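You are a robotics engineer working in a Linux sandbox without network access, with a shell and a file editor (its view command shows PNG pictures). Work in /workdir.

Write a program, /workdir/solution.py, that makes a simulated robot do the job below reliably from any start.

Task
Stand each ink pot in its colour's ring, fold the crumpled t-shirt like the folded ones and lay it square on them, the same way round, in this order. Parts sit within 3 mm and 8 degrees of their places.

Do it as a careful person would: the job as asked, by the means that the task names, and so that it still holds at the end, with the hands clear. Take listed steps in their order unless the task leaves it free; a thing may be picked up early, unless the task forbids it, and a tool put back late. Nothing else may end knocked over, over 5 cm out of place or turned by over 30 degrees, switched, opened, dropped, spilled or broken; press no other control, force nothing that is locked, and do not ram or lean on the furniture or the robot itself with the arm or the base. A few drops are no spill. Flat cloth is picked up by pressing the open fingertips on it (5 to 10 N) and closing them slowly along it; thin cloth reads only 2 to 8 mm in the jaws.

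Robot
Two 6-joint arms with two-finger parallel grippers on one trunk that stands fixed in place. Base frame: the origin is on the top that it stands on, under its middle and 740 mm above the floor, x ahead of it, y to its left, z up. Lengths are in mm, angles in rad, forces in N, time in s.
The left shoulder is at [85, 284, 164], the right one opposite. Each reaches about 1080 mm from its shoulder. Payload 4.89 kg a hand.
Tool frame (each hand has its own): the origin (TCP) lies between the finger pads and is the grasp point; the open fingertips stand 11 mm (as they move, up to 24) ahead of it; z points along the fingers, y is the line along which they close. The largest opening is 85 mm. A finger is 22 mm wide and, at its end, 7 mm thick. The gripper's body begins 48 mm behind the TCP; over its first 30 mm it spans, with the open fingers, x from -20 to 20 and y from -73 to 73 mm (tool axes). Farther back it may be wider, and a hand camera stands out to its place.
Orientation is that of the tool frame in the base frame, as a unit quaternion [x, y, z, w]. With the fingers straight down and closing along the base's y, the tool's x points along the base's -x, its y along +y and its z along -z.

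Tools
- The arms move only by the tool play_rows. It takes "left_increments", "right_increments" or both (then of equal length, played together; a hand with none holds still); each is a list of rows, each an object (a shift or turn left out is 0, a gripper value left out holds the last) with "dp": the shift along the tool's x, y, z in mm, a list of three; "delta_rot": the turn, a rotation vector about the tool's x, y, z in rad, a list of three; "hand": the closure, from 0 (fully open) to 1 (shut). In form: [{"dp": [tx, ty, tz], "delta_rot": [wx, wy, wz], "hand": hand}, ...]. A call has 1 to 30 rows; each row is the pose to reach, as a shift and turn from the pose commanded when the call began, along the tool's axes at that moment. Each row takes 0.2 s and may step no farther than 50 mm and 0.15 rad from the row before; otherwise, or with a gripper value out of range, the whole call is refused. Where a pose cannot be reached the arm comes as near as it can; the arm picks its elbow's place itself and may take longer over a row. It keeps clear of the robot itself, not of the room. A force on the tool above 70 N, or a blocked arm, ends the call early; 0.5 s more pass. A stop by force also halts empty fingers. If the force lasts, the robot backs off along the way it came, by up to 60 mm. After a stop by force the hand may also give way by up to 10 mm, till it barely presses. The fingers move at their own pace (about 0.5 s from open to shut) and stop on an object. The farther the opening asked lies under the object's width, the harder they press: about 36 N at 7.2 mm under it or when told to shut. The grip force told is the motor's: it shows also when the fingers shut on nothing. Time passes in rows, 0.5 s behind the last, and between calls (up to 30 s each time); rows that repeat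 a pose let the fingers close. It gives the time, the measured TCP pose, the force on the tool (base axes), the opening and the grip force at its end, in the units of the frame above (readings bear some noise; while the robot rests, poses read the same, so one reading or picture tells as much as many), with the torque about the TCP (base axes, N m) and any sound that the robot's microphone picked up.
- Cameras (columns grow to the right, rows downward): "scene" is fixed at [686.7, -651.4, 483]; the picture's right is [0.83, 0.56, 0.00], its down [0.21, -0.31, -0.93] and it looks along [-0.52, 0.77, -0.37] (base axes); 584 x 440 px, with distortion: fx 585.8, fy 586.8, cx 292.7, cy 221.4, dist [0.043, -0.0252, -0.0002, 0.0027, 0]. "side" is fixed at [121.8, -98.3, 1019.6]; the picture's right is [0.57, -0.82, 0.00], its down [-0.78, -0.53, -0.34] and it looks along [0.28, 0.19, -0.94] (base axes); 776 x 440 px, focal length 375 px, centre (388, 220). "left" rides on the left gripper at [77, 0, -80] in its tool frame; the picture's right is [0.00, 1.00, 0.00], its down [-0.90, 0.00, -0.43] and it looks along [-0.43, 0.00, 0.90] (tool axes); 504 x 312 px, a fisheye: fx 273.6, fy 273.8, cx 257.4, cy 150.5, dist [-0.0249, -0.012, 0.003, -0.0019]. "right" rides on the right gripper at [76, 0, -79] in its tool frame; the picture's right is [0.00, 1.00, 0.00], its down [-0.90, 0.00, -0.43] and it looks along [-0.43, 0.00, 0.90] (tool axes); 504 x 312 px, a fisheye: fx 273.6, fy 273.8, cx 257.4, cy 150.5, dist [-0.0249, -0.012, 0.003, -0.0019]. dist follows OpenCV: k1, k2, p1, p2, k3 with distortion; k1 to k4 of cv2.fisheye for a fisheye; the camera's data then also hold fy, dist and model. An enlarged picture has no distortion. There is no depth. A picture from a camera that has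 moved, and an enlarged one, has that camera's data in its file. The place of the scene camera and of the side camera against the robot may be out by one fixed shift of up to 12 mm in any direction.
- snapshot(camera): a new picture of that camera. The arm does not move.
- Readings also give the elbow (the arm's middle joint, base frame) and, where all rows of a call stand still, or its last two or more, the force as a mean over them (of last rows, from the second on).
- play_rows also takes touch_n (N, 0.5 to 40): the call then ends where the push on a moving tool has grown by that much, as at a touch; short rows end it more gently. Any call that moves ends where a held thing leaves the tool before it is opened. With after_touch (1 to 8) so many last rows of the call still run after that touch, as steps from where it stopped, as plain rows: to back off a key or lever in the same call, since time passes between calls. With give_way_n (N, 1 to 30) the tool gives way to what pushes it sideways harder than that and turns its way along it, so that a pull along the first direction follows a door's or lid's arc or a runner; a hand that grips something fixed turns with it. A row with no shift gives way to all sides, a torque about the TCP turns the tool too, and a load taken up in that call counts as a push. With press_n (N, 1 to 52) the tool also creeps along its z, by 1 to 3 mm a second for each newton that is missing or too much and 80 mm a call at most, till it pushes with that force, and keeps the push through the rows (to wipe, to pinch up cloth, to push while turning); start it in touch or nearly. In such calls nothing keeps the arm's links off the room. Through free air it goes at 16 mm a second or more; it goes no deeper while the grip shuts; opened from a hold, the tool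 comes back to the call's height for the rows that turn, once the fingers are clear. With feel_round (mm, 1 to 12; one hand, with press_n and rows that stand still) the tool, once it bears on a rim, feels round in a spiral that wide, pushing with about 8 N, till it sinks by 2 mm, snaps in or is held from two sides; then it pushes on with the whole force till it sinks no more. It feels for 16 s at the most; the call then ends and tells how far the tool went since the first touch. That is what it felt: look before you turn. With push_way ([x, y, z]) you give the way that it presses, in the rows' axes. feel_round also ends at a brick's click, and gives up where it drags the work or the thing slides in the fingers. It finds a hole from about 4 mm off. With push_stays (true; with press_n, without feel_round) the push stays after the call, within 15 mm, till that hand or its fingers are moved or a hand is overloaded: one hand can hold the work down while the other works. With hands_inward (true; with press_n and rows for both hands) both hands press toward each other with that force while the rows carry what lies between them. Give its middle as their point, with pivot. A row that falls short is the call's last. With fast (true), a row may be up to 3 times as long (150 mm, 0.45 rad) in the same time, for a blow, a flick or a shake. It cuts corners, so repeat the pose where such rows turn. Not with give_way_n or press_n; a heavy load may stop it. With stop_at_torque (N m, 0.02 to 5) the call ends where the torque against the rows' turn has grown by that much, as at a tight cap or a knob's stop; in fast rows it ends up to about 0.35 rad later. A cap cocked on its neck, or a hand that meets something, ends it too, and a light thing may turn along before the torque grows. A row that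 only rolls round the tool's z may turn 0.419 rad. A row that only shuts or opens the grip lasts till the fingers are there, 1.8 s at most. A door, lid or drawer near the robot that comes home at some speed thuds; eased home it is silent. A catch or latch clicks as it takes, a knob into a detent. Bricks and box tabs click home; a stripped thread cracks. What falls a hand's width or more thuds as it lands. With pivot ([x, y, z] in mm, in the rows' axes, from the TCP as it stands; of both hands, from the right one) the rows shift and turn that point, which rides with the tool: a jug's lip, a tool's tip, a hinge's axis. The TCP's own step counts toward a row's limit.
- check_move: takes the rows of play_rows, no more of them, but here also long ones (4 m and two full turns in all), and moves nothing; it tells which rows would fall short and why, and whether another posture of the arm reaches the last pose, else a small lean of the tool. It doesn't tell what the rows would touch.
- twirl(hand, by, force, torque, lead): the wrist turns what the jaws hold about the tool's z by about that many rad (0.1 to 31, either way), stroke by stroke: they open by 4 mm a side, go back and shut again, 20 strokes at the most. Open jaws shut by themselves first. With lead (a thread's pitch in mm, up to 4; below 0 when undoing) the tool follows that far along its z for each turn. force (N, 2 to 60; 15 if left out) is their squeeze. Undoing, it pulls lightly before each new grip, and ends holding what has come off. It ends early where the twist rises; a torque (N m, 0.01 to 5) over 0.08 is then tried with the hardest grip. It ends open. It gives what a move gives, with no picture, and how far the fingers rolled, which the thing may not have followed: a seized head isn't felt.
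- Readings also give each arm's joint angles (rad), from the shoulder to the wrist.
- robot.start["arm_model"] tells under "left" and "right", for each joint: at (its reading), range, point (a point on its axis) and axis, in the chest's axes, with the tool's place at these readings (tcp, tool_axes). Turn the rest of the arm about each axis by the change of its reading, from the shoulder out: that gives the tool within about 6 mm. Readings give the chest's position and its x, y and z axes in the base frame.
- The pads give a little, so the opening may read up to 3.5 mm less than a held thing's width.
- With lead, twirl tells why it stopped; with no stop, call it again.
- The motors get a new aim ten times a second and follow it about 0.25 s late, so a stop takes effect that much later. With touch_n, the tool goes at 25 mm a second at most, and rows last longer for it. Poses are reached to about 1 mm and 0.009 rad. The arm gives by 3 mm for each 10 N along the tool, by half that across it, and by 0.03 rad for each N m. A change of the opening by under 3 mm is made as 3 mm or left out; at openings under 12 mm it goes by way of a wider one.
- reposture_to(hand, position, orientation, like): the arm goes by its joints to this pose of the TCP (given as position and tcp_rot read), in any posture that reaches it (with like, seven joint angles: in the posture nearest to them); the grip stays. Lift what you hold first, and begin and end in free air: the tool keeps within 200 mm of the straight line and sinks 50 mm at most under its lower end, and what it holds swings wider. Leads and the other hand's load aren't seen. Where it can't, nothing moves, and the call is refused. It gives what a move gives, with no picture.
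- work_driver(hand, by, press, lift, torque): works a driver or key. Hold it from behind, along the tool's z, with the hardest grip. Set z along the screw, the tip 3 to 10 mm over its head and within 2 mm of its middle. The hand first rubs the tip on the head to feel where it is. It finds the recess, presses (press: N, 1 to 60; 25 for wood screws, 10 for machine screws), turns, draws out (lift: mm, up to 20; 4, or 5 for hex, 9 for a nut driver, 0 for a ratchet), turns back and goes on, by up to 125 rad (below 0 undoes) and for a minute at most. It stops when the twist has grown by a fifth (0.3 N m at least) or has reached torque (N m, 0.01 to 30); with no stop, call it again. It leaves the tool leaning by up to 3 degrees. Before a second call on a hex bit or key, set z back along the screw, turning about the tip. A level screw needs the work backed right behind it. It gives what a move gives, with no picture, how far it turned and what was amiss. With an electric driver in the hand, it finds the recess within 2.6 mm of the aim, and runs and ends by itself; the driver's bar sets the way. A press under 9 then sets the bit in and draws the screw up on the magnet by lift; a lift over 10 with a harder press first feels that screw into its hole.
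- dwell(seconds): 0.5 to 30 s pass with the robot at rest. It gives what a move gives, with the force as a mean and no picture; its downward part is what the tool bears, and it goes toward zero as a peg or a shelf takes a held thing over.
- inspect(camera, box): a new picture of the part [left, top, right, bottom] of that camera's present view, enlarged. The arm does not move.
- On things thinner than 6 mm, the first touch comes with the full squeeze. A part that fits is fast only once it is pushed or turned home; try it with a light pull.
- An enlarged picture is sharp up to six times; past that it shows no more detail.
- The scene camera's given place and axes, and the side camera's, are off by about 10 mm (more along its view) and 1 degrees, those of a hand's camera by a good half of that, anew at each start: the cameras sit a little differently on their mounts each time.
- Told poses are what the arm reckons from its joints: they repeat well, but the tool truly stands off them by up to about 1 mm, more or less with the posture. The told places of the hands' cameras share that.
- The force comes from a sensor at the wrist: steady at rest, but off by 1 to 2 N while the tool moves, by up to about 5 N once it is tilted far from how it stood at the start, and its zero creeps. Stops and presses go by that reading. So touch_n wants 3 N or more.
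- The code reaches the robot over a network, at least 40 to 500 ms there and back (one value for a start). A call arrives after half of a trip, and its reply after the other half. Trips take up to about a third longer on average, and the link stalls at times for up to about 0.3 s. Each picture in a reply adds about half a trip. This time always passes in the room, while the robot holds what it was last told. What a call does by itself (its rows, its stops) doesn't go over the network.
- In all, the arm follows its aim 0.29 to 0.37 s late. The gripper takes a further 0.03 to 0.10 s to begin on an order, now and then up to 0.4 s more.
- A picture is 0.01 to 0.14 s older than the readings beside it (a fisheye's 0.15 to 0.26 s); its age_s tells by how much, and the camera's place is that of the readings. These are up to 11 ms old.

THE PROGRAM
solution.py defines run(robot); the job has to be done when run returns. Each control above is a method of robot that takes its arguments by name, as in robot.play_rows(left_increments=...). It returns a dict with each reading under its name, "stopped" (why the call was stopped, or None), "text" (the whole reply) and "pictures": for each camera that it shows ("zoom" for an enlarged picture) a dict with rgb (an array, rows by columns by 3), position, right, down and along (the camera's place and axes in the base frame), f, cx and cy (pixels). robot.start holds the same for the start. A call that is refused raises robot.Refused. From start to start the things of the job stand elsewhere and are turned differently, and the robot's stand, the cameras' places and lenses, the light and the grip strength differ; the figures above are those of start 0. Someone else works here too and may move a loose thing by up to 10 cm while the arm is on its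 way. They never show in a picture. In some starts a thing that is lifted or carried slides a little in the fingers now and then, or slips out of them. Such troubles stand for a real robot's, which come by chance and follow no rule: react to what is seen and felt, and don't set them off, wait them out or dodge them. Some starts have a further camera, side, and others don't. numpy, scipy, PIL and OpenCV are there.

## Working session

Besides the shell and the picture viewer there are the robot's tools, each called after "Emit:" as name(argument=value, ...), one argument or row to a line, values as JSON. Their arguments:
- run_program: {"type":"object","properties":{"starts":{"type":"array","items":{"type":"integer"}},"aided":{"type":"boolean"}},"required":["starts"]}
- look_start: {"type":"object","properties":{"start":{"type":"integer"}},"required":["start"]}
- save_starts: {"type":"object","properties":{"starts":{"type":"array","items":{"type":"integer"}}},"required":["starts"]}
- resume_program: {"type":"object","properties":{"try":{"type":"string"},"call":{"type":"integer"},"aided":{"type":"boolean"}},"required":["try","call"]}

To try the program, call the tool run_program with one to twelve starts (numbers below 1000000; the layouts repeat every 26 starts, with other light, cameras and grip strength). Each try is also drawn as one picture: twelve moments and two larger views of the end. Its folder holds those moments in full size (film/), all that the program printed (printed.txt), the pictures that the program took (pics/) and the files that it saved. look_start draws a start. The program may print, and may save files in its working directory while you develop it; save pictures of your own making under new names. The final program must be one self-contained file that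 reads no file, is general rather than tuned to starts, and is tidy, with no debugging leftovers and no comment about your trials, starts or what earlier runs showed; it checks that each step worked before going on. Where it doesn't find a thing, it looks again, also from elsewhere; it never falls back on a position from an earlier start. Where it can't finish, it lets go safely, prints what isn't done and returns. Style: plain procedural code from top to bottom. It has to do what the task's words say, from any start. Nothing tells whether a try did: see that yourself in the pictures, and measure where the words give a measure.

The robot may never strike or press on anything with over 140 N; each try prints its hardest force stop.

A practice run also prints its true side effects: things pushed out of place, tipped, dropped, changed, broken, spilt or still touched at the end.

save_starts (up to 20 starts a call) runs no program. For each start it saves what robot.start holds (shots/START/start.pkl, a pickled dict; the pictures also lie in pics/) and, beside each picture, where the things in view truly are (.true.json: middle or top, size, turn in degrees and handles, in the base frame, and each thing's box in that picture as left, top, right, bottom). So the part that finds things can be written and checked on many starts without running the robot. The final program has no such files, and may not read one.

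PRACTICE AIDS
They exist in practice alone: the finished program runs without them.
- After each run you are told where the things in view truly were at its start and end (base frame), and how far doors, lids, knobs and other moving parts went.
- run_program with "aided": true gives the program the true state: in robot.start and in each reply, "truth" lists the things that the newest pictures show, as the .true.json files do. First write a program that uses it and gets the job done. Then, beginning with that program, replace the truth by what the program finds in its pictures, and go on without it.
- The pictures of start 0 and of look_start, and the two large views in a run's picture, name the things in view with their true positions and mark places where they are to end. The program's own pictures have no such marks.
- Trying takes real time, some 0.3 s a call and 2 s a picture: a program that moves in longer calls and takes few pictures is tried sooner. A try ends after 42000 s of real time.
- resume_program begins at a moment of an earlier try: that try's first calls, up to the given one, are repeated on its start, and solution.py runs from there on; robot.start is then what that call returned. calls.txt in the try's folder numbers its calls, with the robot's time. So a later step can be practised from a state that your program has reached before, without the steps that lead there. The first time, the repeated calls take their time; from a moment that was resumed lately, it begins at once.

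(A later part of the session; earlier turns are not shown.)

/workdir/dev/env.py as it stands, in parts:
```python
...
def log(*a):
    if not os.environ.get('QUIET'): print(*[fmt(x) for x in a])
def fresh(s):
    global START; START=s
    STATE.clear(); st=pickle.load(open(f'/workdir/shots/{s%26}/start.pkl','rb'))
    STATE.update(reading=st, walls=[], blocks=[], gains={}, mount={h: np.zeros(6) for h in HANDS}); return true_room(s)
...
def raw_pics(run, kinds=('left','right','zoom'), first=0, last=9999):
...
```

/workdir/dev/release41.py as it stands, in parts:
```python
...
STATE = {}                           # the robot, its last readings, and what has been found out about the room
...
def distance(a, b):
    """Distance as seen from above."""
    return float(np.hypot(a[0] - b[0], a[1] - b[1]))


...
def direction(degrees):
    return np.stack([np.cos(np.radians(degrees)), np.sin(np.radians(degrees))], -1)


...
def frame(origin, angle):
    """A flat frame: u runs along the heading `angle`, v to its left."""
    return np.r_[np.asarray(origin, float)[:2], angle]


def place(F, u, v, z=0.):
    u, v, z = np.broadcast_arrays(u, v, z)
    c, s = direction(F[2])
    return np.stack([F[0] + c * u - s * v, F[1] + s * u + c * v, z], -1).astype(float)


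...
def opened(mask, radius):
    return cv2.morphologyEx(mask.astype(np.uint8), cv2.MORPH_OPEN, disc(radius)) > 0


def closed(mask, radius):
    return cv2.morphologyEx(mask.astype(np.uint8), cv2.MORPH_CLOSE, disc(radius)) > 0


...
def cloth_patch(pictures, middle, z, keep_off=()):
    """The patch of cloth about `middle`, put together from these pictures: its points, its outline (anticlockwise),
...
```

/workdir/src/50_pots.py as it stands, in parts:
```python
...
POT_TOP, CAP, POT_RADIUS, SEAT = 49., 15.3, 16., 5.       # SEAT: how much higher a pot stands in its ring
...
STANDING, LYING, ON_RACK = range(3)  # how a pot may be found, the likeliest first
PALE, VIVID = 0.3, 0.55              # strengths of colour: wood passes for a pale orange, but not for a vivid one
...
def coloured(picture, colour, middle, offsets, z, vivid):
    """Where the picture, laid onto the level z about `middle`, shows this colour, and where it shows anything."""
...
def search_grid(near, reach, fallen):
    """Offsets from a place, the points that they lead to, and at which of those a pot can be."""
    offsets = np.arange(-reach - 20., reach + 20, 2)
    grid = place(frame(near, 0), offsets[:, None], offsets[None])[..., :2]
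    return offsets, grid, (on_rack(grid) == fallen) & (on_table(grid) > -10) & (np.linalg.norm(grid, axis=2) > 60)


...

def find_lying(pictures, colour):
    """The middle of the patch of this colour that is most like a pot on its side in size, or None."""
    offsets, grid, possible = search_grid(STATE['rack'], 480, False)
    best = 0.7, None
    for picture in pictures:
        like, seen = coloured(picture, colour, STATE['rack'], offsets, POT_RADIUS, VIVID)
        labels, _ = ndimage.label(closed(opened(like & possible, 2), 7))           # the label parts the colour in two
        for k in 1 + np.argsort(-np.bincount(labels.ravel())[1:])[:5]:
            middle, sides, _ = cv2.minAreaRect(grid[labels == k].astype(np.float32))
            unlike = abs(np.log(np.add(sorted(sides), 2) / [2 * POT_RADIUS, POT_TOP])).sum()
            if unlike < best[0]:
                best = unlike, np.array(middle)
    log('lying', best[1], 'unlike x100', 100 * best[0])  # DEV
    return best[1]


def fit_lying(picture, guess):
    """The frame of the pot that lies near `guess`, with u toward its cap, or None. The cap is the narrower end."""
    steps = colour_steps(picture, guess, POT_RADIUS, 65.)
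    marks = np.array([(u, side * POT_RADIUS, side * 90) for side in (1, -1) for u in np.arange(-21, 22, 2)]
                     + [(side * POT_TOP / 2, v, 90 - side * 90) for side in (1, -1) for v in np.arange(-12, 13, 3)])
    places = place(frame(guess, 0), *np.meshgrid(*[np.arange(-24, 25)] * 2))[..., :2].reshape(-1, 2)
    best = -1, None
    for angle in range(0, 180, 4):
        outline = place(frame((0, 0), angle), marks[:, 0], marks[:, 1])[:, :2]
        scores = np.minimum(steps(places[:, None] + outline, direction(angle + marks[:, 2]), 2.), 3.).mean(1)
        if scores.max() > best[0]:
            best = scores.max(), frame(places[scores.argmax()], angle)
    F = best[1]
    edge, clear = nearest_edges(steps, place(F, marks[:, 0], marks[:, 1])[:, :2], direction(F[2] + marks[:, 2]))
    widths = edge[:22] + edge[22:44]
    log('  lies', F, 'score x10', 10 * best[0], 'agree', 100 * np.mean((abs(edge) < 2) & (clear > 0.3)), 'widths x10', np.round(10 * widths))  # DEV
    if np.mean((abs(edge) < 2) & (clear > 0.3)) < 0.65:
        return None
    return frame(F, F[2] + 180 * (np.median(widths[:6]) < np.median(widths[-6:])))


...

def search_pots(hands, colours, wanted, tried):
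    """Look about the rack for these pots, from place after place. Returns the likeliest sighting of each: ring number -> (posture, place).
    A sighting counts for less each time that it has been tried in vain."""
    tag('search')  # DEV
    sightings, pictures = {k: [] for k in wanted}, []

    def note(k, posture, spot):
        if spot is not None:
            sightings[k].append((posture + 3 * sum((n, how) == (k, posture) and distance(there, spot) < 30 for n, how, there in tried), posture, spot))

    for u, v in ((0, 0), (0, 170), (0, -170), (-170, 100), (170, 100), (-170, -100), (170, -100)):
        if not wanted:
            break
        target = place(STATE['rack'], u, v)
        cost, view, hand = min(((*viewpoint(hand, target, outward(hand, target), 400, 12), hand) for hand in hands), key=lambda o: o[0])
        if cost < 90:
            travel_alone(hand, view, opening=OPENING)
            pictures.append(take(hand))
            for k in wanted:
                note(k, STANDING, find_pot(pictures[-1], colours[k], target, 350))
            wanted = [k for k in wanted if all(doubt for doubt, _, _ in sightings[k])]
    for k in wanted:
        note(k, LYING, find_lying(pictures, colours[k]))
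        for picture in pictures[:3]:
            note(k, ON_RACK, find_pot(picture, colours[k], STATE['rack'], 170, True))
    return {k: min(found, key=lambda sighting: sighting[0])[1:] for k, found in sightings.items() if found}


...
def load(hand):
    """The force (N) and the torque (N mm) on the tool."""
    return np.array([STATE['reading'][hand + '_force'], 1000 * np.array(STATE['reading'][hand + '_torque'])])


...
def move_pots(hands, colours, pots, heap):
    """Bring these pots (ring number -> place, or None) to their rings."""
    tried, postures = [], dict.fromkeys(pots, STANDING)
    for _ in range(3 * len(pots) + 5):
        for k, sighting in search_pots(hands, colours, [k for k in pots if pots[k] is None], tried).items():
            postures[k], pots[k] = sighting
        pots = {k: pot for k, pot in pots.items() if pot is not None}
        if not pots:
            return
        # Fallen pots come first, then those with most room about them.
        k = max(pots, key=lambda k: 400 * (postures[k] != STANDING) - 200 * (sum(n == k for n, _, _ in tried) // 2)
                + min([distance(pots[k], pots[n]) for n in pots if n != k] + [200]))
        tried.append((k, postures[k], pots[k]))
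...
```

```bash
cd /workdir; cat src/25_plan.py; cat src/80_shirt.py; cat /tmp/p.py /tmp/q.py
```

```text
# ---------------------------------------------------------------- paths that leave room

ROOM = 32.                           # mm of clearance that counts as ample
TIGHT = 2.                           # and the least that will do


def tilt_to(z):
    """The shortest turn from fingers-down to fingers along z."""
    return spin(np.cross(-UP, z), np.degrees(np.arccos(np.clip(-z[2], -1, 1))))


def swing_of(hand, wrist):
    """Heading of the arm's plane, and the wrist's bearing and distance from the arm's foot."""
    bearing, radius = outward(hand, wrist), max(distance(wrist, FOOT[hand]), WRIST_SIDE + 1)
    return bearing + (1 if hand == 'left' else -1) * np.degrees(np.arcsin(WRIST_SIDE / radius)), bearing, radius


def arc(hand, a, b, bulge):
    """Closely spaced poses from a to b that go round the arm's foot, `bulge` mm wider halfway, and never wind the wrist through its stop."""
    ends = []
    for p, R in (a, b):
        swing, bearing, radius = swing_of(hand, p - TOOL * R[:, 2])
        ends.append(np.r_[bearing, radius, p[2], wrap(heading(-(tilt_to(R[:, 2]).T @ R)[:, 0]) - swing), R[:, 2]])
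    poses = []
    for t in np.linspace(0, 1, 17)[1:-1]:
        bearing, radius, z, twist, *along = ends[0] + t * (ends[1] - ends[0])
        wrist, along = at(FOOT[hand][:2] + (radius + bulge * np.sin(np.pi * t)) * direction(bearing), 0), unit(along)
        poses.append((at(wrist + TOOL * along, z), tilt_to(along) @ down(swing_of(hand, wrist)[0] + twist)))
    return poses + [b]


def spaced(poses, count=None):
    """Rows along a chain of poses, as few as the row limits allow or `count` of them."""
    cost = [max(np.linalg.norm(b[0] - a[0]) / 47, angle_between(a[1], b[1]) / 0.14, 1e-6) for a, b in zip(poses, poses[1:])]
    marks = np.r_[0, np.cumsum(cost)]
    rows = []
    for mark in np.linspace(0, marks[-1], (count or int(np.ceil(marks[-1]))) + 1)[1:]:
        k = min(np.searchsorted(marks, mark, 'right'), len(cost)) - 1
        rows.append(between(poses[k], poses[k + 1], (mark - marks[k]) / cost[k]))
    return rows


def chain_to(hand, start, goal, floor, bulge):
    """Poses from start to goal: straight up to `floor`, across, and straight down."""
    up, over = [(at(p, max(p[2], floor)), R) for p, R in (start, goal)]
    return [start, up] + arc(hand, up, over, bulge) + [goal]


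def rest_pose(hand):
    """Out of the way, on the arm's own side."""
    rests = [(at(FOOT[hand][:2] + 480 * direction(bearing), 260), down(bearing)) for bearing in np.arange(40, -40, -10) * (1 if hand == 'left' else -1)]
    return rests[np.argmax(np.minimum(arm_room(hand, *zip(*rests))[1], 2 * ROOM))]


def room_alone(hand, p, R):
    """The arm's least room at each pose while the other arm rests."""
    balls, room = arm_room(hand, p, R)
    return np.minimum(room, gap_between(balls, arm_balls(other_hand(hand), *rest_pose(other_hand(hand)))[0]))


def orders_of_travel(goals, floor):
    """Ways to reach the goals, the plainest first. Each is a list of stages: the goals of that stage, and the height to keep."""
    for height in (floor, floor + 120):
        yield [(goals, height)]
        for first in HANDS if len(goals) == 2 else ():
            yield [({hand: goals[hand]}, height) for hand in (first, other_hand(first))]
    for height in (floor, floor + 150):
        for first in HANDS:
            second = other_hand(first)
            yield [({hand: goal}, height) for hand, goal in ((first, rest_pose(first)), (second, goals.get(second)), (first, goals.get(first))) if goal]
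        yield [({hand: rest_pose(hand) for hand in HANDS}, height), (goals, height)]


def parted(poses, gap):
    """Poses of both hands, each moved by `gap` away from the other."""
    away = at(unit(unit((poses['left'][0] - poses['right'][0])[:2]) + [0, 1]), 0)
    return {hand: (poses[hand][0] + side * gap * away, poses[hand][1]) for hand, side in zip(HANDS, (1, -1))}


def ways_of_travel(goals, floor):
    """The orders of travel, then the same with wider arcs, and with the hands parting first or closing in at last."""
    for bulge in (0, 80, -60):
        yield from ((bulge, stages) for stages in orders_of_travel(goals, floor))
    for before, after in ((0, 60), (60, 0), (60, 60), (0, 120), (120, 0)) if len(goals) == 2 else ():
        first = [(parted({hand: pose(hand) for hand in HANDS}, before), floor)] * bool(before)
        yield from ((0, first + stages + [(goals, 0)] * bool(after)) for stages in orders_of_travel(parted(goals, after), floor))


def plan_travel(goals, floor, wanted, slowness=1):
    best = -1e9, None
    for bulge, stages in ways_of_travel(goals, floor):
        where, paths = {hand: pose(hand) for hand in HANDS}, {hand: [] for hand in HANDS}
        for targets, height in stages:
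            chains = {hand: chain_to(hand, where[hand], goal, height, bulge) for hand, goal in targets.items()}
            count = slowness * max(len(spaced(chain)) for chain in chains.values())
            for hand in HANDS:
                paths[hand] += spaced(chains[hand], count) if hand in chains else [where[hand]] * count
            where.update(targets)
        paths = {hand: paths[hand] for hand in HANDS if any(hand in targets for targets, _ in stages)}
        room = room_along(paths)
        if room > best[0] + 3:
            best = room, paths
        if room >= min(wanted, room_along({hand: path[:1] + path[-1:] for hand, path in paths.items()}) - 3):
            break
    log('   travel room', best[0]); best[0] < 5 and why_room(best[1])  # DEV
    if best[0] < min(TIGHT, room_along({hand: [pose(hand)] for hand in goals})) - 5:
        raise GiveUp('the arms have no room to get where they have to')
    return best[1]


def travel(goals, floor=120., openings=None, slowness=1):
    """Bring the hands to their goals (hand -> pose) through free air. Returns None, or why they stopped, as when a held thing is lost."""
    for attempt in range(3):
        paths = plan_travel(goals, floor + 40 * attempt, ROOM * (1 + attempt), slowness)
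        count = len(next(iter(paths.values())))
        late = {hand: [None] * min(2, count - 1) + [gap] * count for hand, gap in (openings or {}).items()}
        why = play(paths, late)
        if why and ('blocked' in why or 'limit' in why):
            raise GiveUp('an arm has met something on its way')
        if why is None or STATE['reading']['stopped']:
            return why
        if attempt == 1:
            play(plan_travel({hand: rest_pose(hand) for hand in HANDS}, floor, ROOM))
    raise GiveUp('the arms cannot get where they have to')


def travel_alone(hand, goal, floor=120., opening=None):
    """One hand goes to its goal while the other makes way."""
    return travel({hand: goal, other_hand(hand): rest_pose(other_hand(hand))}, floor, None if opening is None else {hand: opening})


def tip_pose(tip, R):
    """The pose at which the lowest edge of the shut fingertips is as high as `tip`, and their middle is over it."""
    return np.asarray(tip, float) - TIP * R[..., 2] + UP * 11 * abs(R[..., 2, :1]), R


TILTS = np.array([(pitch, roll) for roll in (0, 15, -15, 30, -30, 45, -45) for pitch in (0, 10, -10, 20, -20, 32, -32, 45, -45, 58, -58)])
TILTED = np.array([down(0, *tilt) for tilt in TILTS])


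def crowding(room):
    return np.maximum(ROOM - room, 0) ** 2 / 4


def curtains(tracks):
    """For each pair of waypoints, points (as balls) of the cloth that hangs between them."""
    tops = np.linspace(*np.array(tracks)[..., :3], 5, axis=1)
    return np.hstack([np.dstack([tops * [1, 1, share], 0 * tops[..., 0]]) for share in (1, 0.8, 0.6, 0.4)])


def leanings(hand, track, cloth, turn, keep):
    """For each waypoint the likeliest tilts of this hand: their costs, numbers, positions, rotations and arm balls."""
    frames = []
    for n, (x, y, z, closing) in enumerate(track):
        # On the table both fingertips must touch, and near it an opening finger must not dig in.
        count = 9 if n == 0 else 55 if n == len(track) - 1 or z < 20 else len(TILTS)
        p, R = tip_pose([x, y, z], spin(UP, closing + turn) @ TILTED[:count])
        balls, room = arm_room(hand, p, R)
        if n in (0, len(track) - 1):
            room = np.minimum(room, arm_room(hand, p + 80 * UP, R)[1] + 10)       # the hand comes and goes from above
        cost = np.hypot(*TILTS[:count].T) ** 2 / (50 if n == 0 else 150 if n == len(track) - 1 else 600) + crowding(room)
        cost += 2 * abs(abs(turn) - 90) * (n == 0)
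        if z > 150:
            cost += crowding(gap_between(balls[:, :6], cloth[n]) - 10) / 2            # the cloth must not brush the shoulder
        best = np.argsort(cost)[:keep]
        if room.max() < TIGHT - 5:
            return None
        frames.append((cost[best], best, p[best], R[best], balls[best, SHOULDER_BALLS:]))
    return frames


def least_cost(frames):
    return sum(frame_[0][0] for frame_ in frames)


def ways_to_follow(hand, track, cloth, keep):
    """The leanings for either way round of the hand; where both are cramped, also for pinches that are a little askew."""
    ways = []
    for turns in ((90, -90), (70, 110, -70, -110)):
        if min(map(least_cost, ways), default=1e9) > 70:
            ways += filter(None, (leanings(hand, track, cloth, turn, keep) for turn in turns))
    return sorted(ways, key=least_cost)[:3]


def lean_together(first, second):
    """The smoothest run of tilts for both hands that keeps the arms apart: its cost, and each hand's poses."""
    totals = []
    for n, (a, b) in enumerate(zip(first, second)):
        total = a[0][:, None] + b[0][None] + crowding(gap_between(a[4][:, None], b[4][None]))
        if n:
            total = total + ((totals[-1][:, None] + change(first, n)[:, :, None]).min(0)[:, :, None] + change(second, n)).min(1)
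        totals.append(total)
    picks = [np.unravel_index(totals[-1].argmin(), totals[-1].shape)]
    for n in range(len(totals) - 1, 0, -1):
        before = totals[n - 1] + change(first, n)[:, picks[0][0], None] + change(second, n)[None, :, picks[0][1]]
        picks.insert(0, np.unravel_index(before.argmin(), before.shape))
    return totals[-1].min(), [[(f[2][pick[k]], f[3][pick[k]]) for f, pick in zip(frames, picks)] for k, frames in enumerate((first, second))]


def change(frames, n):
    """Cost of going from each tilt at the waypoint before n to each tilt at n."""
    length = np.linalg.norm(frames[n][2].mean(0) - frames[n - 1][2].mean(0))
    return ((TILTS[frames[n - 1][1]][:, None] - TILTS[frames[n][1]][None]) ** 2).sum(2) / (30 + length)


def crossed(spots):
    """Whether the arms would have to reach across each other, which they cannot do from apart."""
    return all(side * wrap(outward(hand, spots[hand]) - outward(hand, spots[other_hand(hand)])) < 0 for hand, side in zip(HANDS, (1, -1)))


def room_of(plan):
    return room_along(rows_through(plan, {hand: poses[0] for hand, poses in plan.items()}, 30))


def plan_grips(tracks, keep=24, limit=1e9):
    """Which hand follows which of two tracks, and how it leans on the way. A track's waypoints are x, y, z of the fingertips and the
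    heading along which the fingers close; the first is where they pinch. Returns a cost and hand -> poses, or None."""
    best = limit, None
    for hands in (HANDS, HANDS[::-1]):
        if any(crossed({hand: track[n] for hand, track in zip(hands, tracks)}) for n in (0, -1)):
            continue
        options = []
        for hand, track in zip(hands, tracks):
            options.append(ways_to_follow(hand, track, curtains(tracks), keep) if all(options) else [])
        for first in options[0]:
            for second in options[1]:
                if least_cost(first + second) < best[0]:
                    cost, poses = lean_together(first, second)
                    plan = dict(zip(hands, poses))
                    cost += 2 * crowding(room_of(plan)) if cost < best[0] else 0
                    if cost < best[0]:
                        best = cost, plan
    return best


# ---------------------------------------------------------------- handling the shirt

PILE_TOP = 42.


def holds_cloth(hand):
    return width(hand) > 0.8


def pinch(tracks, patch, opening, thickness=0.8):
    """Pinch the cloth's edge where the two tracks begin, unless it no longer lies as `patch` says. A hand that gets less than
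    `thickness` tries again, deeper. Returns hand -> poses along the tracks, or None if the cloth is not held."""
    _, plan = plan_grips(tracks)
    log('plan', _, plan and {h: [np.r_[p, 57 * R[:2, 2]].round().astype(int).tolist() for p, R in (v[0], v[-1])] for h, v in plan.items()})  # DEV
    plan and why_room(rows_through(plan, {hand: poses[0] for hand, poses in plan.items()}))  # DEV
    if plan is None or room_of(plan) < TIGHT:
        raise GiveUp('the arms have no room to work the t-shirt where it lies')
    grips = {hand: poses[0] for hand, poses in plan.items() if poses[0][0][2] < IDLE_HEIGHT}
    if travel({hand: raised(poses[0], 50 * (hand in grips)) for hand, poses in plan.items()}, 100, dict.fromkeys(HANDS, opening)):
        return None
    plan, watcher = {hand: plan[hand] for hand in grips}, min(grips)
    # After a fresh look that this check asked for, the look counts.
    STATE['looked again'] = not STATE['looked again'] and has_moved(watcher, patch, grips[watcher][0])
    if STATE['looked again']:
        return None
    if dev_skip('cloth'): raise GiveUp('DEV STOP')  # DEV
    for deeper in (0., 1.5):
        play({hand: [raised(grip, z - deeper) for z in (25, 10, 5, 0, 1.5)] for hand, grip in grips.items()}, {hand: [None] * 4 + [0] for hand in grips})
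        grips = {hand: grip for hand, grip in grips.items() if width(hand) <= (0.8 if deeper else thickness)}
        if not grips:
            return plan
        move({hand: [raised(grip, 3), raised(grip, 30)] for hand, grip in grips.items()}, openings=dict.fromkeys(grips, opening + 8))
    let_go(opening)
    return None


def follow(plan, part, step=45., **options):
    """Carry the cloth along part of a plan. Returns whether the hands got there and still hold it."""
    why = move({hand: poses[part] for hand, poses in plan.items()}, step, **options)
    return not why and all(holds_cloth(hand) for hand in plan)


def let_go(opening=38.):
    jaws(HANDS, opening)
    move({hand: [raised(pose(hand), 35)] for hand in HANDS})


def set_down():
    """After a mishap: lower whatever is still held onto the table, and let go of it."""
    for hand in filter(holds_cloth, HANDS):
        move({hand: [(at(pose(hand)[0], min(pose(hand)[0][2], 110)), pose(hand)[1])]}, 40)
    let_go()


def swing_down(patch, pinches, F):
    """Take the heap by its sleeves, and swing it down face down with the hem in the open."""
    plan = pinch(sleeve_tracks(pinches, F), patch, 48)
    if plan is None:
        return False
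    swing = len(SWING) - 1
    done = follow(plan, slice(1, -swing))
    dev_scene('hang')  # DEV
    done = done and follow(plan, slice(-swing, None), 149, fast=True)
    let_go(45) if done else set_down()
    return done


def lay_flat(patch, F, flat):
    plan = pinch(hem_tracks(hem_corners(patch, F), flat), patch, 34)
    if plan is None:
        return False
    done = follow(plan, slice(1, None))
    let_go(40) if done else set_down()
    return done


def pay_out(plan, opening):
    """Open the jaws and go on to the plan's end, so that the edge that stood between them is laid flat; then lift them."""
    jaws(HANDS, opening)
    move({hand: [poses[-1], raised(poses[-1], 35)] for hand, poses in plan.items()}, [18, 48])


def look_at_pile(near):
    """The pile's frame and half sides. It and the rack are then kept clear of."""
    tag('pile')  # DEV
    for attempt in range(3):
        patch = look_at_cloth(near, outward('left', near) + 45 * attempt, 165 + 50 * attempt, PILE_TOP - 4, keep_off=[])
        near, half = find_pile(patch)
        if patch['area'] > 0.88 * 4 * half.prod() and patch['plain'] > 0.9:
            STATE['blocks'] = [(STATE['rack'], RACK_HALF, POT_TOP + SEAT), (near, half, PILE_TOP)]
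            return near, half
    raise GiveUp('the pile is not to be seen clearly')


def look_at_shirt(F, u):
    return look_at_cloth(place(F, u, 0), F[2], 255)


def lies_flat(patch, F, hem):
    """Whether the shirt shows its whole length, and its whole width below the sleeves."""
    q = local(F, patch['points'])
    edges = np.array([extent(q, 1, u) for u in hem + np.arange(40, 221, 30)])
    log('   flat? hem', hem, 'edges', edges.T, 'printed', print_area(patch))  # DEV
    return abs(hem + LENGTH) < 25 and abs(abs(edges) - BODY).max() < 22


def spread_shirt(heap, pile, half):
    """Turn the heap into a shirt that lies flat on its face. Returns its patch and its frame."""
    for attempt in range(5):
        tag('heap')  # DEV
        patch = look_at_cloth(heap, outward('left', heap) + 45 * attempt, 255 if attempt else 190, 8.)
        heap, pinches = patch['points'].mean(0), find_sleeves(patch['outline'])
        if pinches is None:
            continue
        where, flat = choose_places(pinches, pile, half, PILE_TOP)
        dev_keep(swung=where, flat=flat, pile=pile, half=half)  # DEV
        if not swing_down(patch, pinches, where):
            continue
        for _ in range(5):
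            tag('flat' if where is flat else 'swung')  # DEV
            patch = look_at_shirt(where, 0)
            heap = patch['points'].mean(0)
            if where is flat:
                F, hem = shirt_frame(patch, flat)
                if print_area(patch) > 300:
                    break
                if lies_flat(patch, F, hem):
                    return patch, F
            if lay_flat(patch, where, flat):
                where = flat
    raise GiveUp('the t-shirt could not be spread out')


def fold_side(patch, F, side, line):
    """Fold one side in at `line` from the middle. Returns the new patch and frame."""
    tag('side')  # DEV
    for allowed in (20, 24, 28, 40):
        holds = side_holds(patch, F, side, line)
        log('holds', holds)  # DEV
        plan = pinch(side_tracks(F, side, holds, line), patch, 34)
        if plan is not None:
            pay_out(plan, 30) if follow(plan, slice(1, -1), 30) else set_down()
        patch = look_at_shirt(F, -LENGTH / 2)
        F, _ = shirt_frame(patch, F)
        if (side * local(F, patch['points'])[:, 1]).max() < line + allowed:
            return patch, F
    raise GiveUp('a side of the t-shirt could not be folded in')


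def fold_in_half(patch, F, length):
    """Fold the hem up, so that this length is left. Returns the new patch."""
    tag('half')  # DEV
    for _ in range(4):
        F, _ = shirt_frame(patch, F)
        dev_keep(F=F, patch=patch)  # DEV
        q = local(F, patch['points'])
        vs = extent(q, 1, q[:, 0].min() + 35, 8)[::-1] - [16, -16]
        # Where a flap juts out past the hem, the jaws open wider so as to take the layers under it too.
        corners = np.array([edge_at(q, 0, 0, v + np.arange(-9, 10, 3)) for v in vs])
        juts = np.clip(edge_at(q, 0, 0, np.arange(-20, 21, 5)) - corners, 0, 16).max()
        log('juts', juts, vs)  # DEV
        plan = pinch(half_tracks(F, list(zip(corners + juts / 2 + 1, vs)), length), patch, 44 + juts)
        done = plan is not None and follow(plan, slice(1, -1), 40)
        pay_out(plan, 26) if done else set_down()
        patch = look_at_cloth(place(F, -length / 2, 0), F[2], 170, 12.) if done else look_at_shirt(F, -LENGTH / 2)
        log('packet', local(F, patch['points']).min(0), local(F, patch['points']).max(0))  # DEV
        if np.ptp(local(F, patch['points'])[:, 0]) < length + 40:
            return patch, F
    raise GiveUp('the t-shirt could not be folded in half')


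def lay_on_pile(patch, F, pile, half):
    tag('packet')  # DEV
    for _ in range(4):
        q = local(F, patch['points'])
        middle = extent(q, 1, q[:, 0].min() + 40, 20).mean()
        creases = [place(F, edge_at(q, 0, 0, middle + side * np.arange(HOLD - 25, HOLD + 6, 5)), middle + side * HOLD) for side in (1, -1)]
        dev_keep(F=F, patch=patch, creases=creases)  # DEV
        tracks = packet_tracks(frame_between(*creases), pile, half, PILE_TOP)
        plan = pinch(tracks, patch, 48, 6)
        if plan is not None:
            lowering = max(n for n, waypoint in enumerate(tracks[0]) if waypoint[2] > np.max(tracks, 1)[0, 2] - 1) + 1
            if follow(plan, slice(1, lowering), 30):
                STATE['reading'] = STATE['robot'].dwell(seconds=2.5)           # it must hang still before it touches the pile
                STATE['ncall'] += 1  # DEV
                if follow(plan, slice(lowering, -1), 30):
                    return pay_out(plan, 34)
            raise GiveUp('the folded t-shirt was lost on its way to the pile')
        patch = look_at_cloth(patch['points'].mean(0), F[2], 230, 12.)
    raise GiveUp('the folded t-shirt could not be picked up')


def fold_shirt(heap, pile):
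    if len(STATE['calibrated']) == 1:
        match_camera(other_hand(STATE['calibrated'][0]), heap)
    pile, half = look_at_pile(pile)
    patch, F = spread_shirt(heap, pile, half)
    for side in (1, -1):
        patch, F = fold_side(patch, F, side, half[1])
    pile, half = look_at_pile(pile)
    patch, F = fold_in_half(patch, F, 2 * half[0] + 4)
    lay_on_pile(patch, F, pile, half)
    tag('end')  # DEV
    q = local(pile, look_at_cloth(pile, pile[2], 175, PILE_TOP + 14, keep_off=[])['points'])
    log('end', q.min(0), q.max(0), half); dev_end(pile)  # DEV
    if (abs(q) - half).max() > 29:
        raise GiveUp('the folded t-shirt does not lie square on the pile')
import os; os.environ['QUIET']='1'
exec(open('/workdir/dev/env.py').read())
def setup(s):
    run=f'041_start{s}'; T=fresh(s); U=direction(T[2]); STATE['edges']=[(U,U@place(T,570,0)[:2])]+STATE['walls'][1:]
    Z=[int(os.path.basename(f)[:3]) for f in sorted(glob.glob(f'/workdir/runs/{run}/pics/*zoom.json'))]
    P=raw_pics(run,('zoom',),Z[-4]); pile=frame(place(T,362,615),T[2]+181)
    pile,half=find_pile(cloth_patch([P[Z[-3]]],pile,38)); STATE['rack']=frame(place(T,377,-175),T[2])
    STATE['blocks']=[(STATE['rack'],RACK_HALF,54),(pile,half,42)]; ko=[b[:2] for b in STATE['blocks']]
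    mid=lambda p:on_plane(p,[p['cx'],p['cy']],0)
    strip=cloth_patch([P[Z[-4]]],mid(P[Z[-4]]),4,ko); pk=cloth_patch([P[Z[-2]]],mid(P[Z[-2]]),12,ko)
    c=strip['points'].mean(0); d=np.linalg.svd(strip['points'][::20]-c,full_matrices=False)[2][0]; d*=np.sign(d@(pk['points'].mean(0)-c))
    F,_=shirt_frame(strip,frame(c,heading(d))); q=local(F,pk['points']); middle=extent(q,1,q[:,0].min()+40,20).mean()
    creases=[place(F,edge_at(q,0,0,middle+side*np.arange(HOLD-25,HOLD+6,5)),middle+side*HOLD) for side in (1,-1)]
    return frame_between(*creases),pile,half
def gaps(plan,hang=215):
    rows=rows_through(plan,{h:v[0] for h,v in plan.items()},30); out=[]
    for a,b in zip(rows['left'],rows['right']):
        ta,tb=[p+TIP*R[:,2] for p,R in (a,b)]; d=unit(ta-tb); tops=np.linspace(ta+22*d,tb-22*d,7)
        pts=np.vstack([np.c_[tops-[0,0,h],np.zeros(7)] for h in np.arange(50,hang+1,20)]); pts=pts[pts[:,2]>0]
        if not len(pts): continue
        g={}
        for h,x in (('left',a),('right',b)):
            B=arm_balls(h,*x)[0][0]; dd=(np.linalg.norm(B[:28,None,:3]-pts[:,:3],axis=2).min(1)-B[:28,3]); g[h[0]]=(int(dd.min()),int(dd.argmin()))
        out.append((((ta+tb)/2).round().astype(int).tolist(),int(heading(ta-tb)),g,[(57*R[:2,2]).round().astype(int).tolist() for _,R in (a,b)]))
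    return out
if __name__=='__main__':
  for s in map(int,sys.argv[1:]):
    F,pile,half=setup(s); cost,plan=plan_grips(packet_tracks(F,pile,half,42)); print(s,F,pile,half,cost,room_of(plan))
    for o in gaps(plan): print('  ',o)
__name__='x'; exec(open('/tmp/p.py').read())
def twist(plan):
    out=[]
    for a,b in zip(plan['left'],plan['right']):
        d=unit(a[0]+TIP*a[1][:,2]-b[0]-TIP*b[1][:,2]); out.append([np.degrees(np.arcsin(R[:,2]@d)) for _,R in (a,b)]+[np.degrees(np.arcsin(R[:,2]@np.cross(UP,d))) for _,R in (a,b)])
    return np.array(out)
for s in (260,263,264,267,269,273,278,282,283):
  try:
    F,pile,half=setup(s); cost,plan=plan_grips(packet_tracks(F,pile,half,42)); t=twist(plan); g=gaps(plan)
    print(s,s%26,F,round(cost),'gap',min(o[2]['l'][0] for o in g),'pick',t[0,:2].round(),'lay',(t[-7:,:2]-t[0,:2]).T.round().astype(int).tolist(),'out',t[-6,2:].round())
  except Exception as e: print(s,e)
```

```bash
cd /workdir; export OMP_NUM_THREADS=1; cp -r src src_bak_1341
python3 - <<'E'
import re
p='src/50_pots.py'; s=open(p).read()
a=s.index('def find_lying('); b=s.index('def fit_lying(')
s=s[:a]+'''def find_lying(pictures, colour, heap):
    """The middles of the patches of this colour that are like a pot on its side, the likeliest first.
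    A patch counts for more the more pictures show it, and for little beside the heap, whose shadows pass for black."""
    offsets, grid, possible = search_grid(STATE['rack'], 480, False)
    patches = []
    for picture in pictures:
        like, seen = coloured(picture, colour, STATE['rack'], offsets, POT_RADIUS, VIVID)
        labels, _ = ndimage.label(closed(opened(like & possible, 2), 7))           # the label parts the colour in two
        for k in 1 + np.argsort(-np.bincount(labels.ravel())[1:])[:8]:
            middle, sides, _ = cv2.minAreaRect(grid[labels == k].astype(np.float32))
            likeness = 1 - abs(np.log(np.add(sorted(sides), 2) / [2 * POT_RADIUS, POT_TOP])).sum()
            if likeness > 0.15:
                patches.append((likeness * (0.1 if any(distance(middle, point) < 30 for point in heap) else 1), np.array(middle)))
    spots = []
    for likeness, middle in sorted(patches, key=lambda patch: -patch[0] - sum(like for like, there in patches if distance(there, patch[1]) < 30)):
        if all(distance(middle, spot) > 30 for spot in spots):
            spots.append(middle)
    log('lying', spots, [(100 * like, there) for like, there in patches])  # DEV
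    return spots[:3]


'''+s[b:]
s=s.replace("def search_pots(hands, colours, wanted, tried):","def search_pots(hands, colours, wanted, tried, heap):")
s=s.replace('''    def note(k, posture, spot):
        if spot is not None:
            sightings[k].append((posture + 3 * sum((n, how) == (k, posture) and distance(there, spot) < 30 for n, how, there in tried), posture, spot))
''','''    def note(k, posture, spot, rank=0):
        if spot is not None:
            failures = sum((n, how) == (k, posture) and distance(there, spot) < 30 for n, how, there in tried)
            sightings[k].append((posture + 1.2 * rank + 3 * failures, posture, spot))
''')
s=s.replace("        note(k, LYING, find_lying(pictures, colours[k]))\n","        for rank, spot in enumerate(find_lying(pictures, colours[k], heap)):\n            note(k, LYING, spot, rank)\n")
s=s.replace("[k for k in pots if pots[k] is None], tried).items()","[k for k in pots if pots[k] is None], tried, heap).items()")
open(p,'w').write(s)
E
grep -n "search_pots\|find_lying" src/* dev/devlib.py; sed -n '/^def distance/,/^$/p' src/*.py; sed -n '/^def choose_places/,$p' src/70_tracks.py; sed -n '/^def packet_tracks/,/^def /p' src/70_tracks.py
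cat > /tmp/l.py <<'E'
exec(open('/workdir/dev/env.py').read())
T=fresh(265); U=direction(T[2]); STATE['edges']=[(U,U@place(T,570,0)[:2])]+STATE['walls'][1:]
STATE['rack']=frame((327,-225),0)
P=raw_pics('041_start265',last=200)
print(sorted(P))
first=[P[n] for n in sorted(P) if n<=3]
tr=json.load(open('/workdir/shots/5/pics/000_scene.true.json'))
print(str(tr)[:1500])
pics_=[P[n] for n in (31,33,35,38,40,42,45)]
print('no heap',find_lying(pics_,np.zeros(2),np.zeros((0,2))))
import pickle; pickle.dump((first,pics_),open('/tmp/l.pkl','wb'))
E
timeout 200 python3 /tmp/l.py
```

```text
src/50_pots.py:141:def find_lying(pictures, colour, heap):
src/50_pots.py:256:def search_pots(hands, colours, wanted, tried, heap):
src/50_pots.py:279:        for rank, spot in enumerate(find_lying(pictures, colours[k], heap)):
src/50_pots.py:446:        for k, sighting in search_pots(hands, colours, [k for k in pots if pots[k] is None], tried, heap).items():
def distance(a, b):
    """Distance as seen from above."""
    return float(np.hypot(a[0] - b[0], a[1] - b[1]))

def choose_places(pinches, pile, half, top):
    """Where to swing the shirt down, and where to lay it flat for folding."""
    def hem_of(F, u):
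        return [place(F, u, side * (HEM + 15))[:2] for side in (1, -1)]

    def folding(F):
        holds = [(20 - LENGTH / 2, BODY - 5), (LENGTH / 2 - CUFF, BODY + 35)]
        return ([side_tracks(F, side, holds, half[1]) for side in (1, -1)]
                + [half_tracks(frame(place(F, LENGTH / 2, 0), F[2]), [(-LENGTH - 8, HOLD - 6), (-LENGTH - 8, 6 - HOLD)], 2 * half[0]),
                   packet_tracks(F, pile, half, top), hem_tracks(hem_of(F, SWUNG_HEM), F)])

    end = LENGTH / 2
    frames = free_frames([(-end, BODY + 10), (end - 90, SLEEVE - 12), (end, 70)], [(-end - 15, end + 55, BODY + 20), (30, end + 30, SLEEVE + 15)])
    flat = best_frame(frames, folding, 48)
    frames = free_frames([(SWUNG_HEM - 20, BODY + 10), (130, SLEEVE - 10)], [(SWUNG_HEM - 50, 160, BODY + 25), (30, 160, SLEEVE + 20)])
    frames = [(cost, F) for cost, F in frames if abs(wrap(F[2] - flat[2])) < 100]
    return best_frame(frames, lambda F: [sleeve_tracks(pinches, F), hem_tracks(hem_of(F, SWUNG_HEM), flat)], 24), flat
def packet_tracks(F, pile, half, top):
    """Lift the folded shirt by its fold, at the origin of F, and lay it on the pile so that its underside comes on top.
    It goes by way of the pile's middle, which keeps it off the arm's shoulder."""
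    hang = 2 * half[0] - 20
    lift = [(17, 3), (20, 60), (40, 170), (70, top + hang + 45)]
    lay = [(0, top + hang + 45), (half[0] + 18, top + hang + 45), (half[0] + 16, top + hang + 2), (half[0] - 20, top + hang - 25),
           (37 - half[0], top + 26), (37 - half[0] - PAY_OUT, top + 32)]
    return weave(abreast(F, lift, HOLD, 0) + abreast(frame(pile, pile[2] + 180), [(-u, z) for u, z in lay], HOLD, 0))


def free_frames(lies, sweeps):
[2, 3, 6, 8, 11, 13, 16, 18, 21, 23, 31, 33, 35, 38, 40, 42, 45, 47, 48, 51, 53, 55, 58, 60, 62, 65, 67, 68, 71, 73, 75, 78, 80, 85, 90, 92, 97, 102, 104, 109, 116, 119, 123, 130, 134, 136, 138, 140, 143, 145, 147, 149, 150, 153, 155, 157, 159, 161, 164, 166, 168, 171, 174, 176, 178, 180, 182, 186, 188, 190, 192, 195, 197, 199]
{'time_s': 0.0, 'things': [{'name': 'red ink pot', 'centre': [252.0, -57.0, 25.0], 'size': [32.0, 32.0, 49.0], 'yaw': 11.0, 'tilt': 0, 'foot_top_z': [0.0, 49.0], 'box': [312, 265, 331, 297]}, {'name': 'orange ink pot', 'centre': [484.0, -25.0, 25.0], 'size': [32.0, 32.0, 49.0], 'yaw': -135.0, 'tilt': 0, 'foot_top_z': [0.0, 49.0], 'box': [205, 300, 228, 341]}, {'name': 'green ink pot', 'centre': [374.0, -8.0, 25.0], 'size': [32.0, 32.0, 49.0], 'yaw': 110.0, 'tilt': 0, 'foot_top_z': [0.0, 49.0], 'box': [274, 287, 295, 325]}, {'name': 'teal ink pot', 'centre': [410.0, -102.0, 25.0], 'size': [32.0, 32.0, 49.0], 'yaw': 11.0, 'tilt': 0, 'foot_top_z': [0.0, 49.0], 'box': [220, 277, 240, 312]}, {'name': 'black ink pot', 'centre': [133.0, -18.0, 25.0], 'size': [32.0, 32.0, 49.0], 'yaw': -158.0, 'tilt': 0, 'foot_top_z': [0.0, 49.0], 'box': [376, 257, 394, 288]}, {'name': 'crumpled cream t-shirt', 'centre': [310.0, 234.0, 21.0], 'corners': [[438.0, 315.0, 6.0], [313.0, 360.0, 3.0], [200.0, 177.0, 19.0], [398.0, 107.0,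 3.0]], 'top_z': 67.0, 'own_corners': [[350.0, 222.0, 3.0], [364.0, 241.0, 2.0], [311.0, 330.0, 1.0], [405.0, 136.0, 2.0]], 'lies_open': 0.28, 'neck': [305.0, 186.0, 1.0], 'box': [324, 303, 543, 434]}, {'name': 'ink pot rack', 'centre': [327.0, -225.0, 10.0], 'size': [64.0, 280.0, 19.0], 'yaw': 90.0, 'tilt': 0, 'foot_top_z': [0.0, 19.0], 'box': [155, 253, 298, 300]}]}
lying [[413.4, 213.1], [326.5, 171.1], [227.9, -145.0], [521.0, 247.0], [220.9, 204.7]] [[43.7, [227.9, -145.0]], [32.7, [521.0, 247.0]], [24.8, [220.9, 204.7]], [49.3, [326.5, 171.1]], [69.1, [413.4, 213.1]]]
no heap [array([413.4, 213.1]), array([326.5, 171.1]), array([ 227.9, -145. ])]
```

```bash
cd /workdir; export OMP_NUM_THREADS=1; nproc
cat >> /tmp/l.py <<'E'
patch=cloth_patch(first,np.array([310.,234.]),10.)
heap=np.vstack([patch['outline'][::8], patch['points'][::150]]); print(len(heap),heap.min(0),heap.max(0))
print('with heap',find_lying(pics_,np.zeros(2),heap))
E
(timeout 200 python3 /tmp/l.py | tail -3) & 
(timeout 250 python3 /tmp/q.py) & wait
sed -n '/^def free_frames/,/^def choose_places/p' src/70_tracks.py; sed -n 1,75p src/70_tracks.py; grep -n "def down" -A6 src/*.py; ls dev
```

```text
1
196 [177. 107.] [432.  357.5]
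lying [[227.9, -145.0], [521.0, 247.0], [413.4, 213.1], [326.5, 171.1], [220.9, 204.7]] [[43.7, [227.9, -145.0]], [32.7, [521.0, 247.0]], [2.5, [220.9, 204.7]], [4.9, [326.5, 171.1]], [6.9, [413.4, 213.1]]]
with heap [array([ 227.9, -145. ]), array([521., 247.]), array([413.4, 213.1])]
260 0 [334.  144.8  79.2] 141 gap 81 pick [12. 34.] lay [[-9, -9, -9, -8, -8, -8, -8], [7, 7, 7, 12, 12, 15, 15]] out [15. 30.]
263 3 [304.6 117.6 -89.7] 185 gap 22 pick [-21.  -1.] lay [[58, 58, 49, 33, 23, 23, 23], [49, 49, 40, 30, 22, 22, 22]] out [45. 30.]
264 4 [327.8 153.   77.2] 155 gap 60 pick [12. 34.] lay [[-8, -8, -8, -8, -8, -8, -8], [16, 16, 16, 7, 12, 15, 15]] out [15. 30.]
267 7 [331.4 133.6  81.8] 149 gap 59 pick [12. 34.] lay [[-9, -9, -9, -8, -8, -8, -8], [7, 7, 7, 12, 12, 15, 15]] out [15. 30.]
269 9 [482.3 251.5 -68.4] 126 gap 115 pick [-10.   9.] lay [[14, 14, 13, 13, 13, 22, 22], [53, 53, 42, 41, 41, 40, 40]] out [ 0. 13.]
273 13 [345.4 142.8  79.7] 129 gap 75 pick [ 1. 21.] lay [[2, 2, 1, 2, 2, 2, 2], [28, 28, 19, 19, 24, 27, 27]] out [15. 30.]
278 18 [324.9 138.8  79.8] 150 gap 58 pick [12. 34.] lay [[-8, -8, -9, -8, -8, -8, -8], [16, 16, 7, 7, 12, 15, 15]] out [15. 30.]
282 22 [231.6 150.   34.5] 329 gap 38 pick [22. 47.] lay [[-13, -13, -13, -19, -19, -19, -19], [-15, -15, -15, -15, -6, -1, -1]] out [45. 45.]
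283 23 [343.7  27.6  89.2] 84 gap 26 pick [-10.  10.] lay [[31, 31, 21, 12, 11, 11, 11], [29, 29, 19, 23, 11, 11, 11]] out [15. 30.]
def free_frames(lies, sweeps):
    """Frames all over the top at which the points `lies` (u, half width) are on it, and nothing stands in the rectangles `sweeps`
    (u from, u to, half width). Each comes with a cost for the margin that it lacks."""
    obstacles = [at(centre, radius) for centre, radius in ((FOOT['left'], 80), (FOOT['right'], 80), ((0, 0), 60), ((-80, 0), 45))]
    for F, half, _ in STATE['blocks']:
        obstacles += list(place(F, *np.meshgrid(*[np.linspace(-h, h, 6) for h in half]), 10.).reshape(-1, 3))
    obstacles = np.array(obstacles)
    grid = place(BASE, *np.meshgrid(np.arange(100, 800, 15), np.arange(-400, 601, 15))).reshape(-1, 3)[:, :2]
    frames = []
    for angle in range(-180, 180, 10):
        corners = np.array([place(frame((0, 0), angle), u, side * half)[:2] for u, half in lies for side in (1, -1)])
        margins = [on_table(grid[:, None] + corners).min(1)]
        for low, high, half in sweeps:
            swept = frame((low + high) / 2 * direction(angle), angle)
            margins.append((outside(obstacles[:, :2] - grid[:, None], swept, [(high - low) / 2, half]) - obstacles[:, 2]).min(1))
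        frames += [(crowding(margin).sum(), frame(xy, angle)) for xy, margin in zip(grid, np.transpose(margins)) if margin.min() > 0]
    return frames


def strain(tracks):
    """A rough measure of how ill two tracks suit the arms."""
    tracks = np.array(tracks)[:, ::2, :2]
    costs = []
    for hands in (HANDS, HANDS[::-1]):
        spans = np.linalg.norm(tracks - [[FOOT[hand][:2]] for hand in hands], axis=2)
        apart = (tracks[0] - tracks[1]) @ unit(FOOT[hands[0]][:2] - FOOT[hands[1]][:2])
        costs.append(np.mean(np.maximum(spans - 700, 0) ** 2 + 3 * np.maximum(370 - spans, 0) ** 2) + np.mean(np.maximum(60 - apart, 0) ** 2))
    return min(costs) + 3 * np.mean(np.maximum(260 - np.linalg.norm(tracks, axis=2), 0) ** 2)


def best_frame(frames, steps, tries):
    """The frame at which the arms can best follow all the tracks that steps(frame) gives: first among frames that lie well apart,
    then among the neighbours of the few best."""
    rated = []

    def apart(F, other):
        return distance(F, other) + 2.5 * abs(wrap(F[2] - other[2]))

    def rate(options, count, spacing, slack):
        count += len(rated)
        for total, F in options:
            if len(rated) < count and all(apart(F, other) > spacing for _, other in rated):
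                limit = min([cost for cost, _ in rated] + [1e9]) + slack
                for tracks in steps(F):
                    total += 2 * len(tracks[0]) + plan_grips(tracks, 12, limit - total)[0] if total < limit else 0
                rated.append((total if total < min(limit, 1e8) else np.inf, F))
                log('   frame', F, rated[-1][0])  # DEV
        rated.sort(key=lambda option: option[0])

    rate(sorted(frames, key=lambda option: 20 * option[0] + sum(strain(tracks) for tracks in steps(option[1]))), tries, 50, 250)
    if not rated or rated[0][0] == np.inf:
        raise GiveUp('there is no place where both arms can work the t-shirt and bring it to the pile')
    seeds = []
    for cost, F in rated:
        seeds += [F] * bool(cost < np.inf and all(apart(F, other) > 130 for other in seeds))
    for seed in seeds[:3]:
        rate(sorted(frames, key=lambda option: apart(option[1], seed)), tries // 4, 20, 0)
    rate(sorted(frames, key=lambda option: apart(option[1], rated[0][1])), tries // 3, 10, 0)
    log('BEST', rated[0], 'of', len(frames))  # DEV
    return rated[0][1]


def choose_places(pinches, pile, half, top):


# ---------------------------------------------------------------- the fingertips' tracks, and where there is room for them

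HEM, SLEEVE = 137., 203.             # half the spans at which the shirt is held by its hem and by its sleeves
TAPER = 13.                          # each side is folded this much farther in at the hem than at the chest
HOLD = 72.                           # a folded shirt is held this far to each side of its middle, just inside its folds
IDLE_HEIGHT = 130.                   # a hand whose track begins this high takes no part
PAY_OUT = 50.                        # the last leg of a fold, along which the open jaws lay the edge flat
# Waypoints (u, z). The shirt is swung so that its hem lands first; it is laid more slowly once it hangs from the hem.
SWING = [(110, 376), (0, 366), (-115, 346), (-115, 276), (-65, 191), (-5, 116), (55, 56), (100, 21), (120, 12)]
SWUNG_HEM = -140.
LAY = [(70, 455), (255, 440), (265, 425), (185, 385), (-5, 195), (-195, 14)]


def abreast(F, waypoints, half, closing):
    """Waypoints (u, z) for two hands side by side, their fingers closing at this angle to u."""
    return [[np.r_[place(F, u, side * half, z), F[2] + closing] for side in (1, -1)] for u, z in waypoints]


def weave(pairs, spacing=90.):
    """Two tracks through pairs of waypoints, with further ones where the pair goes far or turns much."""
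    pairs = np.array(pairs, float)
    middles, halves = pairs[:, :, :3].mean(1), (pairs[:, 0, :3] - pairs[:, 1, :3]) / 2
    turns = np.unwrap(np.degrees(np.arctan2(halves[:, 1], halves[:, 0])), period=360)
    twists = np.unwrap(pairs[:, :, 3] - turns[:, None], period=180, axis=0)
    states = np.c_[middles, np.hypot(halves[:, 0], halves[:, 1]), halves[:, 2], turns, twists]
    filled = [states[0]]
    for a, b in zip(states, states[1:]):
        count = int(np.ceil(max(np.linalg.norm(b[:3] - a[:3]) / spacing, abs(b[5] - a[5]) / 20, 0.1)))
        filled += [a + (b - a) * (n + 1) / count for n in range(count)]
    return [[np.r_[s[:3] + side * at(s[3] * direction(s[5]), s[4]), s[5] + s[6 + k]] for s in filled] for k, side in enumerate((1, -1))]


def frame_between(left, right):
    return frame((np.asarray(left)[:2] + right[:2]) / 2, heading(np.asarray(left)[:2] - right[:2]) - 90)


def sleeve_tracks(pinches, F):
    """Lift by the sleeves, spread them, and swing the shirt down onto F."""
    start = frame_between(*pinches)
    pairs = [[np.r_[x, y, z, closing] for x, y, closing in pinches] for z in (0.5, 45)]
    return weave(pairs + abreast(start, [(20, 150)], 160, 90) + abreast(start, [(0, 360)], SLEEVE - 25, 90) + abreast(F, SWING, SLEEVE, 90))


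def hem_tracks(corners, F):
    """Lift by the corners of the hem till the shirt hangs free, and lay it flat on F."""
    start = frame_between(*corners)
    half = distance(*corners) / 2 - 15
    return weave(abreast(start, [(14, 0.5)], half, 0) + abreast(start, [(20, 60)], (half + HEM) / 2, 0)
                 + abreast(start, [(20, 200), (40, 330), (80, 450)], HEM, 0) + abreast(F, LAY, HEM, 0))


def side_tracks(F, side, holds, line):
    """Fold one side over at `line` from the middle, and farther in toward the hem, which is to end up hidden under the chest.
    holds: (u, distance of the edge from the middle) for each hand that takes part."""
    tracks = []
    for u, edge in holds:
        reach = max(edge - line - 28 + np.interp(u, [-LENGTH + 20, -CUFF], [TAPER, 0]), 26)      # the closing fingers draw the shirt toward them
        arch = [(1, 0.5), (0.6, 0.5 * reach + 8), (0, 0.8 * reach + 10), (-0.6, 0.5 * reach + 14), (-0.95, 14), (-0.95 - 25 / reach, 18)]
        tracks.append([np.r_[place(F, u, side * (edge - 14 - (1 - share) * reach), z), F[2] + 90] for share, z in arch])
    if len(holds) == 1:
        tracks.append([np.r_[place(F, u - 280 * np.sign(u + LENGTH / 2), side * line, IDLE_HEIGHT), F[2] + 90]] * len(arch))
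    return tracks


def half_tracks(F, holds, length):
    """Fold the hem up onto the shoulders, so that this length is left. holds: (u, v) of the hem's edge at the left and the right hand."""
    crease, tracks = -length - 10, []                           # the closing fingers draw the shirt toward them
    for hem, v in holds:
        reach = crease - hem - 16
        arch = [(1, -1.5), (0.7, 0.45 * reach + 10), (0, 0.85 * reach + 10), (-0.7, 0.45 * reach + 25), (-0.95, 28), (-0.95 - PAY_OUT / reach, 28)]
        tracks.append([np.r_[place(F, crease - share * reach, v, z), F[2]] for share, z in arch])
    return weave(list(zip(*tracks)))

src/10_motion.py:61:def down(yaw, pitch=0., roll=0.):
src/10_motion.py-62-    """Fingers down, the camera on the side opposite to `yaw`; pitch swings the fingers toward `yaw`, roll to its left."""
src/10_motion.py-63-    return spin(UP, yaw) @ spin([0, 1, 0], -pitch) @ spin([1, 0, 0], roll) @ np.diag([-1., 1., -1.])
src/10_motion.py-64-
src/10_motion.py-65-
src/10_motion.py-66-def angle_between(R1, R2):
src/10_motion.py-67-    return float(np.arccos(np.clip((np.trace(R1.T @ R2) - 1) / 2, -1, 1)))
b1.py
b32.py
b35.py
b36.py
b37.py
b38.py
b39.py
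b40.py
balls.npy
base0.py
brief.sh
brute.py
build.sh
cam0.py
caps.py
devlib.py
devlib_old.py
e1.py
e2.py
e3.py
ends.py
ends2.py
env.py
fake.py
fake_old.py
fitballs.py
fl.sh
g1.py
heap.npy
hits.py
kin.py
kin0.py
m.py
mont.py
o.py
opt1.py
places.py
plan0.py
probe_gen.py
probe_run.py
probes.pkl
r33.py
r34.py
release.sh
release41.py
resume.py
show.sh
stages.py
stages2.py
strip.py
t1.py
t2.py
t_bal.py
t_cast.py
t_hue.py
t_hue2.py
t_mask.py
t_pots.py
t_ring.py
t_survey.py
tops.py
x1.py
x2.py
x3.py
x4.py
x5.py
x6.py
x7.py
x8.py
```

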